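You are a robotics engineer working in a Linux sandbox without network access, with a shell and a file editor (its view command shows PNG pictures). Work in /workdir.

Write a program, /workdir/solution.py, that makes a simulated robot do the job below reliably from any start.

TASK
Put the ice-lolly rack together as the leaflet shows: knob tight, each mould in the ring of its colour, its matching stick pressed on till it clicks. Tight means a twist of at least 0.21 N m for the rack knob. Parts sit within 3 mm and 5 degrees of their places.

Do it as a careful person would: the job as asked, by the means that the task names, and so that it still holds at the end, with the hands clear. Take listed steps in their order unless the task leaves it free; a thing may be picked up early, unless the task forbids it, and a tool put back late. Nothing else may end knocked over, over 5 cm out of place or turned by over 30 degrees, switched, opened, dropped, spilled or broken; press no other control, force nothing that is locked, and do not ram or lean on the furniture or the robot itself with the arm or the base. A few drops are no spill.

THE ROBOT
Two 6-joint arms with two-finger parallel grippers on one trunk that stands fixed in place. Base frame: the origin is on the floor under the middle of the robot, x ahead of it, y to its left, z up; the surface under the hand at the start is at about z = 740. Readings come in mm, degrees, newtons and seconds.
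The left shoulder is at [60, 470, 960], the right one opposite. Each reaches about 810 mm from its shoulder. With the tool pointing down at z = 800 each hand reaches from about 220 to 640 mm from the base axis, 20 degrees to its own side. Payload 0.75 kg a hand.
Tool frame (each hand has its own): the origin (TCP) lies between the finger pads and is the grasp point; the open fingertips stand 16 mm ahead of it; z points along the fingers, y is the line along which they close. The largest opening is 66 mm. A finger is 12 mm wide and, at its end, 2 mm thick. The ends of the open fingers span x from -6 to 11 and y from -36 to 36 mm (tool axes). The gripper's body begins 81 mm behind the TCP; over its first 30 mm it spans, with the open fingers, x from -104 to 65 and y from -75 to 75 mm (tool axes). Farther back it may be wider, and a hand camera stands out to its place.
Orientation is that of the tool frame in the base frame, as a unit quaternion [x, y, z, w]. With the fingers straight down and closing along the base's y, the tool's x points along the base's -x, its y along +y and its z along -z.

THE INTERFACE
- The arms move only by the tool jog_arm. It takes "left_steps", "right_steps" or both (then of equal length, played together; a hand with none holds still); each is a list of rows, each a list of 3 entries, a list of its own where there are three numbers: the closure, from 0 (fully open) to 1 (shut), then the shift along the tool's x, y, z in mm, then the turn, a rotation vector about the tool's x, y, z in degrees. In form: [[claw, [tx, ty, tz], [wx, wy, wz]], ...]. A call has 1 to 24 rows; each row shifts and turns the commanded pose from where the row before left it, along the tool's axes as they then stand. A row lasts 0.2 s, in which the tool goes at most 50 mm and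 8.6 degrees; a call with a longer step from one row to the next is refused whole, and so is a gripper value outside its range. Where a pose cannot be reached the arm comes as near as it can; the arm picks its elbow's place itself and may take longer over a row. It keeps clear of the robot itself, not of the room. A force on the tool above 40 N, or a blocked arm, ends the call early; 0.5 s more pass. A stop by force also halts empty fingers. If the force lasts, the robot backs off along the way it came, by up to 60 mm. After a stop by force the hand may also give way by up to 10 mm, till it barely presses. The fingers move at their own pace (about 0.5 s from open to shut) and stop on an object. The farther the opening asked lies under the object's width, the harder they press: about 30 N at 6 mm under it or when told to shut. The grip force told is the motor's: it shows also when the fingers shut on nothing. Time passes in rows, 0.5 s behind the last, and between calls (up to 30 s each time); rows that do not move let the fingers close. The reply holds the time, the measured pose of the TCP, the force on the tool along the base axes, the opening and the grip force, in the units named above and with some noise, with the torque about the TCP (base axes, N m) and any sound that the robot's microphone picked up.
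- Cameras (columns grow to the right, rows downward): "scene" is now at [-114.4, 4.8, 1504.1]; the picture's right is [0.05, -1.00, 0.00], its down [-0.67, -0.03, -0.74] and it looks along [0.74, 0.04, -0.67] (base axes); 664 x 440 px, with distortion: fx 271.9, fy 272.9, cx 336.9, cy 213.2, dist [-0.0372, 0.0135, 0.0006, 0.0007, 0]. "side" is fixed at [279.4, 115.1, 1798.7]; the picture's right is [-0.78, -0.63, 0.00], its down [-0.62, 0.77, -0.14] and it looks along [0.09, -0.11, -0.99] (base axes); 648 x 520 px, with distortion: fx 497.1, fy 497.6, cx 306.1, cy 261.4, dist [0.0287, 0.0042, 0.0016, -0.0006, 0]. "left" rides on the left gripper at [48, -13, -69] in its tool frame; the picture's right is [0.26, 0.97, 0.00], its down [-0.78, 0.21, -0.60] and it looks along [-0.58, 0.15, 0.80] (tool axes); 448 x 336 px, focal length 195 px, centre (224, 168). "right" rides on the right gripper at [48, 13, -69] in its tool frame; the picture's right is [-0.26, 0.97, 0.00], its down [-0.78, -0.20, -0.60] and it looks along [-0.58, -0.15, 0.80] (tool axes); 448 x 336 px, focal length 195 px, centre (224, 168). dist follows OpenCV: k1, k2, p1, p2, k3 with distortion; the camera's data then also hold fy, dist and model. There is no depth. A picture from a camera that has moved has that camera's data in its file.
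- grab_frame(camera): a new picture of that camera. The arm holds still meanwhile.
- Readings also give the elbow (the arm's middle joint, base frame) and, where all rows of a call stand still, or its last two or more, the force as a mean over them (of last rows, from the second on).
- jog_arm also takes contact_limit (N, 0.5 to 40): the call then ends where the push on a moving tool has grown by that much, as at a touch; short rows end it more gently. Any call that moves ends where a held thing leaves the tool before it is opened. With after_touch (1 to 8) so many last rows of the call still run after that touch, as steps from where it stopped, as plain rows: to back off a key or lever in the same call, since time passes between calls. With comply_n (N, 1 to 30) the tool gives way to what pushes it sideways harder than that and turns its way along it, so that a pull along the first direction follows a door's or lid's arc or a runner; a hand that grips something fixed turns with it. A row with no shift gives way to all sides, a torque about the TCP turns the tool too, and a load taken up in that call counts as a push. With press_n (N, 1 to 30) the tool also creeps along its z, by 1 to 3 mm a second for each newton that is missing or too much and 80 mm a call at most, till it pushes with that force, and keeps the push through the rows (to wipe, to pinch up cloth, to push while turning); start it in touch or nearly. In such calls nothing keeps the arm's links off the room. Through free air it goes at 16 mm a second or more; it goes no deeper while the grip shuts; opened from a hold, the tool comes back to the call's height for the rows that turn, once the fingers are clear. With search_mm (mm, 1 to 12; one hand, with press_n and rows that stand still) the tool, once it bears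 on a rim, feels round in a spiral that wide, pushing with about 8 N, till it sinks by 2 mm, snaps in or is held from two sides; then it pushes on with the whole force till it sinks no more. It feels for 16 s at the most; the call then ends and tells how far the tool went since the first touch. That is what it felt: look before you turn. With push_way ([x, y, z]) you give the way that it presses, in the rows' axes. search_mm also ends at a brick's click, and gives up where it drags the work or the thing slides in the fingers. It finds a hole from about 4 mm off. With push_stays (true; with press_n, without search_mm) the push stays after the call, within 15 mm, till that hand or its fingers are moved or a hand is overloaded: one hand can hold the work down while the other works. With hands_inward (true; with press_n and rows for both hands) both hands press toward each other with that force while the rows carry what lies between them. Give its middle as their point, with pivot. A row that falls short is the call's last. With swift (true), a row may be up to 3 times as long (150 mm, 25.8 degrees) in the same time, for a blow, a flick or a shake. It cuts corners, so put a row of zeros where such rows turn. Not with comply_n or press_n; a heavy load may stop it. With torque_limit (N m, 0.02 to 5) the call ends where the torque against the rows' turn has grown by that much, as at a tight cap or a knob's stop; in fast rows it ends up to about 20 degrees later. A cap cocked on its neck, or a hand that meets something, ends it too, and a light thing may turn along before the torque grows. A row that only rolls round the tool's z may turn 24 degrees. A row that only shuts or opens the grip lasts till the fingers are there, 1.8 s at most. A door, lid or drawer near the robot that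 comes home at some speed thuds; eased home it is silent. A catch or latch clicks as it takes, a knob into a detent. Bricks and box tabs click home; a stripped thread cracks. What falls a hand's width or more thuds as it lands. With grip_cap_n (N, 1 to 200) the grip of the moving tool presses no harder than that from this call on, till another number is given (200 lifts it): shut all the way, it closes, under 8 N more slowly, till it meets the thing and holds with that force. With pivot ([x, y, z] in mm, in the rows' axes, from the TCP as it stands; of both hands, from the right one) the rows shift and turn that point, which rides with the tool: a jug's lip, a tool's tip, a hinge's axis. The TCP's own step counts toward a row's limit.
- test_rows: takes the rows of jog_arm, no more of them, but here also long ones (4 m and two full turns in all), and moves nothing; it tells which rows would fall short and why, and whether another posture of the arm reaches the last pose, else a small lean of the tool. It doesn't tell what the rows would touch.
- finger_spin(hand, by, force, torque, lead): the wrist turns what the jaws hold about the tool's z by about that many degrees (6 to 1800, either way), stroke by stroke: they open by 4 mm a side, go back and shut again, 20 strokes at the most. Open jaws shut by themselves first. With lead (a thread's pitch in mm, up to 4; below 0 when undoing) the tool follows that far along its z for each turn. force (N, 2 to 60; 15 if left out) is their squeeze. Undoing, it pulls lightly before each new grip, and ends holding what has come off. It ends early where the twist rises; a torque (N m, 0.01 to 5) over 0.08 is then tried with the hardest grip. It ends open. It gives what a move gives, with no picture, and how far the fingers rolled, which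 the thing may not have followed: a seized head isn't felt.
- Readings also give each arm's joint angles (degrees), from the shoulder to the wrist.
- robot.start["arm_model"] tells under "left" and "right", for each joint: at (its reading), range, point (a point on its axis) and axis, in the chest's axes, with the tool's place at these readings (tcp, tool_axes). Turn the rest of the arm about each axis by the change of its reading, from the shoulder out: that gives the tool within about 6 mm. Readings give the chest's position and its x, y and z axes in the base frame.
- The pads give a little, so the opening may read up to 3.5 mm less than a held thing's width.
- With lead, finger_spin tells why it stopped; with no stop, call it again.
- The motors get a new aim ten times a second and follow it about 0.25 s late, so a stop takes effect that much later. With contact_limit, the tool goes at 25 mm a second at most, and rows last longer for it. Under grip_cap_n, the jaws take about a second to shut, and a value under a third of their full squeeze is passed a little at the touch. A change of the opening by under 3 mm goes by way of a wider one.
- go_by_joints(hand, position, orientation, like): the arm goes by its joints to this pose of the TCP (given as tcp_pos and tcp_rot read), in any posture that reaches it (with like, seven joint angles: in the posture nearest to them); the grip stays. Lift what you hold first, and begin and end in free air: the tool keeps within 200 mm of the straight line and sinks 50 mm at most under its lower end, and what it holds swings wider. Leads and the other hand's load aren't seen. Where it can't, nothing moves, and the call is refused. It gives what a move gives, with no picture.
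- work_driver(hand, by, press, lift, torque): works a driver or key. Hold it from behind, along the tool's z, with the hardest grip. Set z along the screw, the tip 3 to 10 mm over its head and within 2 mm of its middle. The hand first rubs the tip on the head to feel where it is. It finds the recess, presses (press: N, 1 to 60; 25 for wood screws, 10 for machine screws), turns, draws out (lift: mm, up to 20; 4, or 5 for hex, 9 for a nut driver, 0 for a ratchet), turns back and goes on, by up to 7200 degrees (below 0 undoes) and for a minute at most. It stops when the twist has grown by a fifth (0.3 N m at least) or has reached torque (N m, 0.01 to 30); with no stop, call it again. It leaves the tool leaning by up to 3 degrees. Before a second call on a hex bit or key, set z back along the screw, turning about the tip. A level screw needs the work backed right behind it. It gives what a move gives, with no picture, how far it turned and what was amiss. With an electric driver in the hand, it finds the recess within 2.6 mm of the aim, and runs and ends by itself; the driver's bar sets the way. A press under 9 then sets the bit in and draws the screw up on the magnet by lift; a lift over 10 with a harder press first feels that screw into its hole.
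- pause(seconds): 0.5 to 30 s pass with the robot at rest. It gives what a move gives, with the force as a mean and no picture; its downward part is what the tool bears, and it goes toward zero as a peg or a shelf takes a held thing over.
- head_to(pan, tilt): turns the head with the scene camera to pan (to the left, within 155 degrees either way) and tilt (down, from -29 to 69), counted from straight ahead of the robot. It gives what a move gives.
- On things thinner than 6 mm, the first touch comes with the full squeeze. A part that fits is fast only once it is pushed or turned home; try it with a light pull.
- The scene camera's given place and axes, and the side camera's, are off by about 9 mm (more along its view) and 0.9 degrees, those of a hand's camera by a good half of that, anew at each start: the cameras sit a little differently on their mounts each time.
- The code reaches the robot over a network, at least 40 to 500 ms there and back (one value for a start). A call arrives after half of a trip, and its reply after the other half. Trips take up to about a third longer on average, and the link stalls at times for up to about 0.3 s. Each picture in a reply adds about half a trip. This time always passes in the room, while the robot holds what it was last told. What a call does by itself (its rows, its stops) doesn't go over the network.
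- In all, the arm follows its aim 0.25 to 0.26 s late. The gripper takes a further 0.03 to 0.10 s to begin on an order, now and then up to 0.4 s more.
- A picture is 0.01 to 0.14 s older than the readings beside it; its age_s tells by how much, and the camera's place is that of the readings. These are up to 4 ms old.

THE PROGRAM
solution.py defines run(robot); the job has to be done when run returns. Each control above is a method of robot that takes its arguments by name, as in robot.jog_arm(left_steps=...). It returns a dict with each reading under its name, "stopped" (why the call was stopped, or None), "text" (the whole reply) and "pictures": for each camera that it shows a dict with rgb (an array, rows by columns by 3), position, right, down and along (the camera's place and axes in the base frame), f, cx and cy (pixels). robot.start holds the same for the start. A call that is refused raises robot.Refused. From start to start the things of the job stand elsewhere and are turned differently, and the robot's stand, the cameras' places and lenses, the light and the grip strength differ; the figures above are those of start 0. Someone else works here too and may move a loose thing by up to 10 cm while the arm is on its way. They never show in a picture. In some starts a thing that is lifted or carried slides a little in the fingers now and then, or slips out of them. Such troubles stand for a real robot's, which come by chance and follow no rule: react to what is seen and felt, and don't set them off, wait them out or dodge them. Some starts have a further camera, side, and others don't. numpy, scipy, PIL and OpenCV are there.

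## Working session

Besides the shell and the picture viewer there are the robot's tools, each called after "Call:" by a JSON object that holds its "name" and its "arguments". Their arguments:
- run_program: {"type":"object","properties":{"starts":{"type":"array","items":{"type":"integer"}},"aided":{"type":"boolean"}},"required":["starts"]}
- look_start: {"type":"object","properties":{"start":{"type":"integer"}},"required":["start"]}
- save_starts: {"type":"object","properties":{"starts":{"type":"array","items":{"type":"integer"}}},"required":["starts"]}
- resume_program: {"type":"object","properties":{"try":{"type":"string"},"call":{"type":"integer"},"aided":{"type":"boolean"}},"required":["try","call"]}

Start 0 reads:
clock: 0.0
left_tcp_pos: [329.1, 130.5, 988.6]
left_tcp_rot: [0.001, 1.0, 0.005, -0.004]
left_wrist_force: [-1.0, -0.5, 0.1]
left_ft_torque: [0.01, -0.06, -0.02]
left_grip_width: 66.1
left_grip_force: 0.1
left_joint angles: [51.6, 15.8, 0.0, 82.7, 0.0, 82.3, 51.5]
left_elbow: [147.0, 360.8, 1232.0]
right_tcp_pos: [325.0, -140.2, 1045.5]
right_tcp_rot: [0.0, 1.0, -0.004, -0.003]
right_wrist_force: [0.1, -0.2, 0.4]
right_ft_torque: [-0.02, 0.0, 0.03]
right_grip_width: 66.1
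right_grip_force: 0.1
right_joint angles: [51.2, 13.0, 0.0, 75.8, 0.0, 91.9, 51.1]
right_elbow: [138.8, -371.9, 1239.0]
chest position: [-0.0, -0.0, 960.1]
chest axes: [[1.0, -0.0004, 0.0], [0.0004, 1.0, 0.0], [0.0, 0.0, 1.0]]
head pan, tilt: [2.9, 42.4]
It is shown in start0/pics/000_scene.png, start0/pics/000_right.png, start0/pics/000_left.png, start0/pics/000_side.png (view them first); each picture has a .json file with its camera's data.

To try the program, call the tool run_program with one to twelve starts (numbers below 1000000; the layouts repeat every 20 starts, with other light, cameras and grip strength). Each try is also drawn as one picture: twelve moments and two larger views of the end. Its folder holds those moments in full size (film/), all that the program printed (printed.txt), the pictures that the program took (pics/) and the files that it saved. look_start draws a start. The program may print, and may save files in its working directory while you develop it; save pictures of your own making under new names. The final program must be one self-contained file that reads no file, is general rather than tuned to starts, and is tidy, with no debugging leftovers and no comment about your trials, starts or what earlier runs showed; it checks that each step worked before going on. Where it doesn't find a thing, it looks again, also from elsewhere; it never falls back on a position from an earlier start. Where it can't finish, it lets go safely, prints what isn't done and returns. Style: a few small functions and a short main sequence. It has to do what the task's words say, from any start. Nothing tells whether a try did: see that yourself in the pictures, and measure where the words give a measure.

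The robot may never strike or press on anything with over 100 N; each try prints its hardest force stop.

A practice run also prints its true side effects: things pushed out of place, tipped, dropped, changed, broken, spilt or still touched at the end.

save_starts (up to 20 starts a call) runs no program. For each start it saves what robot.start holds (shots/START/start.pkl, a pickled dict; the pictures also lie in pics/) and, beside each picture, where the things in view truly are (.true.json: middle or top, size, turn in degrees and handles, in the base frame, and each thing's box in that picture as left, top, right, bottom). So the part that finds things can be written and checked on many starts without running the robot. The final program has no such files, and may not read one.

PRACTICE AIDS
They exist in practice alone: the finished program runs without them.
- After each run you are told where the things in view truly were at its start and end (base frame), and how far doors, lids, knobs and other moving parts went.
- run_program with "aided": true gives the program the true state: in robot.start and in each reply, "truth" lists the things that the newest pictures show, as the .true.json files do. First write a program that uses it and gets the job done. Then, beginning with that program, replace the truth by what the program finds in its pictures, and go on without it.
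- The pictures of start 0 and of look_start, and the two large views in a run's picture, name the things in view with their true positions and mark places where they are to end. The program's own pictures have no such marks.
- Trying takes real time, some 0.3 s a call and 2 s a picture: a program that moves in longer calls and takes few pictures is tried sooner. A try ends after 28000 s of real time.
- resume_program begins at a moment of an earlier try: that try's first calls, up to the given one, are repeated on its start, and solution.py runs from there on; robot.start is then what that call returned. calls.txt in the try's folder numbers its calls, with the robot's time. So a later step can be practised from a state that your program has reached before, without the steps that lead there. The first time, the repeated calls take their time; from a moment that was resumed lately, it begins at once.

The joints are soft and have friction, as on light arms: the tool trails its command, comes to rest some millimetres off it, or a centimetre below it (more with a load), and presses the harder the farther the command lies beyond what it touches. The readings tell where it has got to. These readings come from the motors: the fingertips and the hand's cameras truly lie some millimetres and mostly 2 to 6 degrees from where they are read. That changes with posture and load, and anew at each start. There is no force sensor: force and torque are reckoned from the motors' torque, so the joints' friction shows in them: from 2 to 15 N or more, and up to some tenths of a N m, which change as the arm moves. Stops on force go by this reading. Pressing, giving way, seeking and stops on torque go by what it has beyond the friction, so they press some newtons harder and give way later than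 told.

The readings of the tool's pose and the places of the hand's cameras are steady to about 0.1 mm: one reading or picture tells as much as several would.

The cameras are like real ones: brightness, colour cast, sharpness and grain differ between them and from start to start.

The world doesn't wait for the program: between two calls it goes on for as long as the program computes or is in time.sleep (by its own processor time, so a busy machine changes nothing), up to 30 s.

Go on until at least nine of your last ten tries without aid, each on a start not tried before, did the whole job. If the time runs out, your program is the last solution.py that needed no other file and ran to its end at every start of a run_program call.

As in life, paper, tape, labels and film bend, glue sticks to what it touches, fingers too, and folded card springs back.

```bash
cd /workdir; ls -laR . | head -50; nproc; free -g; python3 --version; python3 -c "import cv2, scipy, numpy; print(cv2.__version__, scipy.__version__, numpy.__version__)"
```

```text
.:
total 16
drwxr-xr-x  4 agent agent 4096 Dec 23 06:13 .
drwxr-xr-x 22 root  root  4096 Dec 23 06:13 ..
drwxr-xr-x  2 agent agent 4096 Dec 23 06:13 pics
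drwxr-xr-x  3 agent agent 4096 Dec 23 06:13 start0

./pics:
total 8
drwxr-xr-x 2 agent agent 4096 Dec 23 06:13 .
drwxr-xr-x 4 agent agent 4096 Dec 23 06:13 ..

./start0:
total 12
drwxr-xr-x 3 agent agent 4096 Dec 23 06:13 .
drwxr-xr-x 4 agent agent 4096 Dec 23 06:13 ..
drwxr-xr-x 2 agent agent 4096 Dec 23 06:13 pics

./start0/pics:
total 1444
drwxr-xr-x 2 agent agent   4096 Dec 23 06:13 .
drwxr-xr-x 3 agent agent   4096 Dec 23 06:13 ..
-rw-r--r-- 1 agent agent    194 Jan  1  1970 000_left.json
-rw-r--r-- 1 agent agent 235831 Jan  1  1970 000_left.png
-rw-r--r-- 1 agent agent    199 Jan  1  1970 000_right.json
-rw-r--r-- 1 agent agent 244601 Jan  1  1970 000_right.png
-rw-r--r-- 1 agent agent    272 Jan  1  1970 000_scene.json
-rw-r--r-- 1 agent agent 425490 Jan  1  1970 000_scene.png
-rw-r--r-- 1 agent agent    274 Jan  1  1970 000_side.json
-rw-r--r-- 1 agent agent 541750 Jan  1  1970 000_side.png
2
               total        used        free      shared  buff/cache   available
Mem:               3           0           3           0           0           3
Swap:              0           0           0
Python 3.13.15
4.12.0 1.16.1 2.3.5
```

View /workdir/start0/pics/000_scene.png

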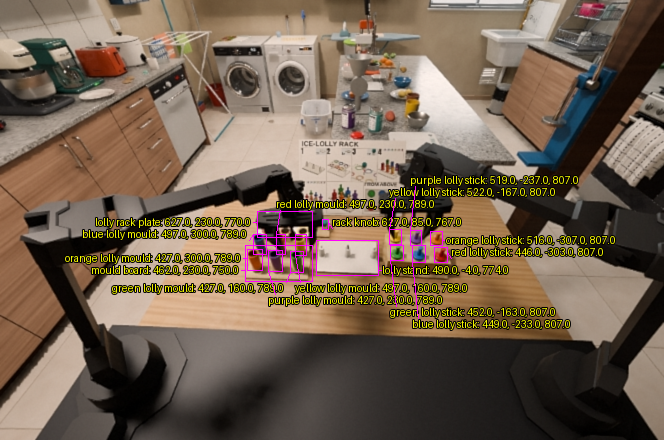

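View /workdir/start0/pics/000_right.png

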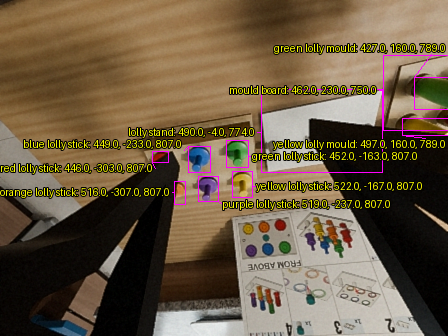

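View /workdir/start0/pics/000_left.png

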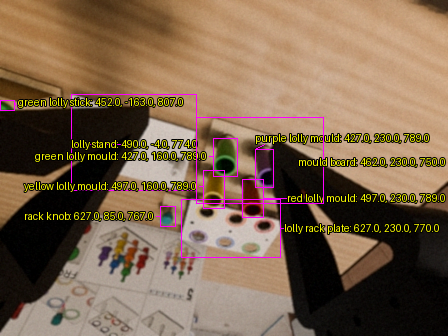

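View /workdir/start0/pics/000_side.png

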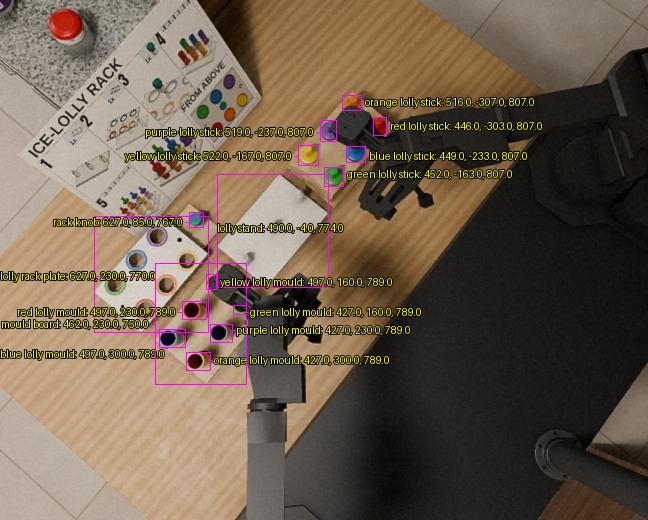

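Call:
{"name": "save_starts", "arguments": {"starts": [0,1,2,3,4,5,6,7,8,9,10,11,12,13,14,15,16,17,18,19]}}

```text
shots/0: start.pkl, pics/000_scene.true.json, pics/000_right.true.json, pics/000_left.true.json, pics/000_side.true.json
shots/1: start.pkl, pics/000_scene.true.json, pics/000_right.true.json, pics/000_left.true.json, pics/000_side.true.json
shots/2: start.pkl, pics/000_scene.true.json, pics/000_right.true.json, pics/000_left.true.json, pics/000_side.true.json
shots/3: start.pkl, pics/000_scene.true.json, pics/000_right.true.json, pics/000_left.true.json, pics/000_side.true.json
shots/4: start.pkl, pics/000_scene.true.json, pics/000_right.true.json, pics/000_left.true.json, pics/000_side.true.json
shots/5: start.pkl, pics/000_scene.true.json, pics/000_right.true.json, pics/000_left.true.json, pics/000_side.true.json
shots/6: start.pkl, pics/000_scene.true.json, pics/000_right.true.json, pics/000_left.true.json, pics/000_side.true.json
shots/7: start.pkl, pics/000_scene.true.json, pics/000_right.true.json, pics/000_left.true.json, pics/000_side.true.json
shots/8: start.pkl, pics/000_scene.true.json, pics/000_right.true.json, pics/000_left.true.json, pics/000_side.true.json
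shots/9: start.pkl, pics/000_scene.true.json, pics/000_right.true.json, pics/000_left.true.json, pics/000_side.true.json
shots/10: start.pkl, pics/000_scene.true.json, pics/000_right.true.json, pics/000_left.true.json, pics/000_side.true.json
shots/11: start.pkl, pics/000_scene.true.json, pics/000_right.true.json, pics/000_left.true.json, pics/000_side.true.json
shots/12: start.pkl, pics/000_scene.true.json, pics/000_right.true.json, pics/000_left.true.json, pics/000_side.true.json
shots/13: start.pkl, pics/000_scene.true.json, pics/000_right.true.json, pics/000_left.true.json, pics/000_side.true.json
shots/14: start.pkl, pics/000_scene.true.json, pics/000_right.true.json, pics/000_left.true.json, pics/000_side.true.json
shots/15: start.pkl, pics/000_scene.true.json, pics/000_right.true.json, pics/000_left.true.json, pics/000_side.true.json
shots/16: start.pkl, pics/000_scene.true.json, pics/000_right.true.json, pics/000_left.true.json, pics/000_side.true.json
shots/17: start.pkl, pics/000_scene.true.json, pics/000_right.true.json, pics/000_left.true.json, pics/000_side.true.json
shots/18: start.pkl, pics/000_scene.true.json, pics/000_right.true.json, pics/000_left.true.json, pics/000_side.true.json
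shots/19: start.pkl, pics/000_scene.true.json, pics/000_right.true.json, pics/000_left.true.json, pics/000_side.true.json
```

```bash
cd /workdir; cat start0/pics/*.json; ls -R shots | head -40
```

```text
{"position": [281.9, 117.0, 1057.1], "right": [-0.2545, 0.9669, 0.0112], "down": [0.7821, 0.1991, 0.5905], "along": [0.5687, 0.159, -0.807], "f": 194.6, "cx": 224.0, "cy": 168.0, "age_s": 0.026}{"position": [277.7, -126.0, 1115.4], "right": [0.2557, 0.9667, -0.0118], "down": [0.7807, -0.1992, 0.5922], "along": [0.5702, -0.1607, -0.8057], "f": 194.6, "cx": 224.0, "cy": 168.0, "age_s": 0.023}{"position": [-114.4, 4.8, 1504.1], "right": [0.051, -0.9987, 0.0], "down": [-0.6734, -0.0344, -0.7385], "along": [0.7375, 0.0377, -0.6743], "f": 271.9, "cx": 336.9, "cy": 213.2, "fy": 272.9, "dist": [-0.0372, 0.0135, 0.0006, 0.0007, 0], "model": "radial", "age_s": 0.019}{"position": [279.4, 115.1, 1798.7], "right": [-0.7785, -0.6276, 0.0], "down": [-0.621, 0.7704, -0.1445], "along": [0.0907, -0.1125, -0.9895], "f": 497.1, "cx": 306.1, "cy": 261.4, "fy": 497.6, "dist": [0.0287, 0.0042, 0.0016, -0.0006, 0], "model": "radial", "age_s": 0.111}shots:
0
1
10
11
12
13
14
15
16
17
18
19
2
3
4
5
6
7
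8
9

shots/0:
pics
start.pkl

shots/0/pics:
000_left.json
000_left.png
000_left.true.json
000_right.json
000_right.png
000_right.true.json
000_scene.json
000_scene.png
000_scene.true.json
000_side.json
000_side.png
000_side.true.json
```

```bash
cd /workdir; cat shots/0/pics/000_scene.true.json; echo; python3 -c "
import pickle
s=pickle.load(open('shots/0/start.pkl','rb'))
for k,v in s.items():
    if k=='pictures':
        for c,p in v.items(): print(c,{a:(b if a!='rgb' else b.shape) for a,b in p.items()})
    else: print(k,repr(v))
"
```

```text
{"time_s": 0.0, "things": [{"name": "lolly stand", "centre": [490.0, -4.0, 774.0], "size": [210.0, 140.0, 68.0], "yaw": -91.0, "tilt": 0, "foot_top_z": [740.0, 808.0], "box": [316, 240, 378, 275]}, {"name": "lolly rack plate", "centre": [627.0, 230.0, 770.0], "size": [210.0, 132.0, 5.0], "yaw": -90.0, "tilt": 0, "foot_top_z": [768.0, 773.0], "box": [257, 211, 312, 237]}, {"name": "red lolly mould", "centre": [497.0, 230.0, 789.0], "size": [34.0, 34.0, 82.0], "yaw": 180.0, "tilt": 0, "foot_top_z": [748.0, 830.0], "box": [276, 234, 285, 254]}, {"name": "orange lolly mould", "centre": [427.0, 300.0, 789.0], "size": [34.0, 34.0, 82.0], "yaw": 180.0, "tilt": 0, "foot_top_z": [748.0, 830.0], "box": [247, 249, 262, 270]}, {"name": "yellow lolly mould", "centre": [497.0, 160.0, 789.0], "size": [34.0, 34.0, 82.0], "yaw": 180.0, "tilt": 0, "foot_top_z": [748.0, 830.0], "box": [295, 234, 306, 255]}, {"name": "green lolly mould", "centre": [427.0, 160.0, 789.0], "size": [34.0, 34.0, 82.0], "yaw": 180.0, "tilt": 0, "foot_top_z": [748.0, 830.0], "box": [290, 251, 303, 272]}, {"name": "blue lolly mould", "centre": [497.0, 300.0, 789.0], "size": [34.0, 34.0, 82.0], "yaw": 180.0, "tilt": 0, "foot_top_z": [748.0, 830.0], "box": [253, 234, 266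, 254]}, {"name": "purple lolly mould", "centre": [427.0, 230.0, 789.0], "size": [34.0, 34.0, 82.0], "yaw": 180.0, "tilt": 0, "foot_top_z": [748.0, 830.0], "box": [268, 250, 282, 271]}, {"name": "rack knob", "centre": [627.0, 85.0, 767.0], "size": [28.0, 28.0, 38.0], "yaw": 180.0, "tilt": 0, "foot_top_z": [748.0, 786.0], "box": [322, 219, 328, 229]}, {"name": "red lolly stick", "centre": [446.0, -303.0, 807.0], "size": [40.0, 40.0, 89.0], "yaw": 177.0, "tilt": 0, "foot_top_z": [763.0, 852.0], "box": [434, 247, 447, 262]}, {"name": "orange lolly stick", "centre": [516.0, -307.0, 807.0], "size": [40.0, 40.0, 89.0], "yaw": 177.0, "tilt": 0, "foot_top_z": [763.0, 852.0], "box": [430, 231, 442, 245]}, {"name": "yellow lolly stick", "centre": [522.0, -167.0, 807.0], "size": [40.0, 40.0, 89.0], "yaw": 177.0, "tilt": 0, "foot_top_z": [763.0, 852.0], "box": [389, 229, 401, 244]}, {"name": "green lolly stick", "centre": [452.0, -163.0, 807.0], "size": [40.0, 40.0, 89.0], "yaw": 177.0, "tilt": 0, "foot_top_z": [763.0, 852.0], "box": [390, 245, 403, 260]}, {"name": "blue lolly stick", "centre": [449.0, -233.0, 807.0], "size": [40.0, 40.0, 89.0], "yaw": 177.0, "tilt": 0, "foot_top_z": [763.0, 852.0], "box": [412, 245, 425, 262]}, {"name": "purple lolly stick", "centre": [519.0, -237.0, 807.0], "size": [40.0, 40.0, 89.0], "yaw": 177.0, "tilt": 0, "foot_top_z": [763.0, 852.0], "box": [410, 230, 421, 245]}, {"name": "mould board", "centre": [462.0, 230.0, 750.0], "size": [210.0, 145.0, 20.0], "yaw": -90.0, "tilt": 0, "foot_top_z": [740.0, 760.0], "box": [245, 245, 312, 281]}]}
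stopped None
text 'clock: 0.0\nleft_tcp_pos: [329.1, 130.5, 988.6]\nleft_tcp_rot: [0.001, 1.0, 0.005, -0.004]\nleft_wrist_force: [-1.0, -0.5, 0.1]\nleft_ft_torque: [0.01, -0.06, -0.02]\nleft_grip_width: 66.1\nleft_grip_force: 0.1\nleft_joint angles: [51.6, 15.8, 0.0, 82.7, 0.0, 82.3, 51.5]\nleft_elbow: [147.0, 360.8, 1232.0]\nright_tcp_pos: [325.0, -140.2, 1045.5]\nright_tcp_rot: [0.0, 1.0, -0.004, -0.003]\nright_wrist_force: [0.1, -0.2, 0.4]\nright_ft_torque: [-0.02, 0.0, 0.03]\nright_grip_width: 66.1\nright_grip_force: 0.1\nright_joint angles: [51.2, 13.0, 0.0, 75.8, 0.0, 91.9, 51.1]\nright_elbow: [138.8, -371.9, 1239.0]\nchest position: [-0.0, -0.0, 960.1]\nchest axes: [[1.0, -0.0004, 0.0], [0.0004, 1.0, 0.0], [0.0, 0.0, 1.0]]\nhead pan, tilt: [2.9, 42.4]'
clock 0.0
left_tcp_pos [329.1, 130.5, 988.6]
left_tcp_rot [0.001, 1.0, 0.005, -0.004]
left_wrist_force [-1.0, -0.5, 0.1]
left_ft_torque [0.01, -0.06, -0.02]
left_grip_width 66.1
left_grip_force 0.1
left_joint angles [51.6, 15.8, 0.0, 82.7, 0.0, 82.3, 51.5]
left_elbow [147.0, 360.8, 1232.0]
right_tcp_pos [325.0, -140.2, 1045.5]
right_tcp_rot [0.0, 1.0, -0.004, -0.003]
right_wrist_force [0.1, -0.2, 0.4]
right_ft_torque [-0.02, 0.0, 0.03]
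right_grip_width 66.1
right_grip_force 0.1
right_joint angles [51.2, 13.0, 0.0, 75.8, 0.0, 91.9, 51.1]
right_elbow [138.8, -371.9, 1239.0]
chest position [-0.0, -0.0, 960.1]
chest axes [[1.0, -0.0004, 0.0], [0.0004, 1.0, 0.0], [0.0, 0.0, 1.0]]
head pan, tilt [2.9, 42.4]
scene {'position': array([-114.4,    4.8, 1504.1]), 'right': array([ 0.051 , -0.9987,  0.    ]), 'down': array([-0.6734, -0.0344, -0.7385]), 'along': array([ 0.7375,  0.0377, -0.6743]), 'f': 271.9, 'cx': 336.9, 'cy': 213.2, 'fy': 272.9, 'dist': array([-0.0372,  0.0135,  0.0006,  0.0007,  0.    ]), 'model': 'radial', 'age_s': 0.019, 'rgb': (440, 664, 3)}
right {'position': array([ 277.7, -126. , 1115.4]), 'right': array([ 0.2557,  0.9667, -0.0118]), 'down': array([ 0.7807, -0.1992,  0.5922]), 'along': array([ 0.5702, -0.1607, -0.8057]), 'f': 194.6, 'cx': 224.0, 'cy': 168.0, 'age_s': 0.023, 'rgb': (336, 448, 3)}
left {'position': array([ 281.9,  117. , 1057.1]), 'right': array([-0.2545,  0.9669,  0.0112]), 'down': array([0.7821, 0.1991, 0.5905]), 'along': array([ 0.5687,  0.159 , -0.807 ]), 'f': 194.6, 'cx': 224.0, 'cy': 168.0, 'age_s': 0.026, 'rgb': (336, 448, 3)}
side {'position': array([ 279.4,  115.1, 1798.7]), 'right': array([-0.7785, -0.6276,  0.    ]), 'down': array([-0.621 ,  0.7704, -0.1445]), 'along': array([ 0.0907, -0.1125, -0.9895]), 'f': 497.1, 'cx': 306.1, 'cy': 261.4, 'fy': 497.6, 'dist': array([ 0.0287,  0.0042,  0.0016, -0.0006,  0.    ]), 'model': 'radial', 'age_s': 0.111, 'rgb': (520, 648, 3)}
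arm_model {'left': {'at': [51.58, 15.8, 0.0, 82.67, 0.05, 82.28, 51.48], 'range': [[-175.0, 175.0], [-104.0, 70.0], [0.0, 0.0], [2.0, 178.0], [-175.0, 175.0], [-105.0, 126.0], [-175.0, 175.0]], 'point': [[60.0, 470.0, -48.0], [60.0, 470.0, 0.0], [60.0, 470.0, 0.0], [146.4, 361.1, 272.5], [269.3, 206.1, 243.0], [330.7, 128.6, 228.3], [329.8, 129.6, 123.6]], 'axis': [[0.0, 0.0, -1.0], [0.7835, 0.6214, 0.0], [0.0, 0.0, 0.0], [0.7835, 0.6214, 0.0], [-0.6146, 0.775, 0.1472], [0.7834, 0.6215, -0.0008], [0.0087, -0.0097, 0.9999]], 'slides': [False, False, False, False, False, False, False], 'tcp': [329.1, 130.6, 28.6], 'tool_axes': [[-1.0, 0.0008, 0.0079], [0.0009, 1.0, 0.0097], [-0.0079, 0.0097, -0.9999]]}, 'right': {'at': [51.25, 13.04, 0.0, 75.75, -0.01, 91.85, 51.15], 'range': [[-175.0, 175.0], [-104.0, 70.0], [0.0, 0.0], [2.0, 178.0], [-175.0, 175.0], [-105.0, 126.0], [-175.0, 175.0]], 'point': [[60.0, -470.0, -48.1], [60.0, -470.0, 0.0], [60.0, -470.0, 0.0], [138.7, -372.0, 278.8], [263.9, -216.0, 283.0], [326.4, -138.1, 285.1], [325.7, -139.0, 180.4]], 'axis': [[0.0, 0.0, 1.0], [-0.7798, 0.626, 0.0], [0.0, 0.0, 0.0], [-0.7798, 0.626, 0.0], [0.6258, 0.7797, 0.021], [-0.7798, 0.626, -0.0002], [-0.0069, -0.0089, -0.9999]], 'slides': [False, False, False, False, False, False, False], 'tcp': [325.1, -139.8, 85.4], 'tool_axes': [[-1.0, -0.0009, 0.0061], [-0.0009, 1.0, -0.0089], [-0.0061, -0.0089, -0.9999]]}}
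```

```bash
cd /workdir; mkdir -p v; python3 -c "
import cv2
im=cv2.imread('shots/0/pics/000_side.png')
cv2.imwrite('v/a.png',cv2.resize(im[0:400,0:420],None,fx=3,fy=3,interpolation=cv2.INTER_CUBIC))
im=cv2.imread('shots/0/pics/000_scene.png')
cv2.imwrite('v/b.png',cv2.resize(im[120:300,220:470],None,fx=5,fy=5,interpolation=cv2.INTER_CUBIC))
"
```

```text
(no output)
```

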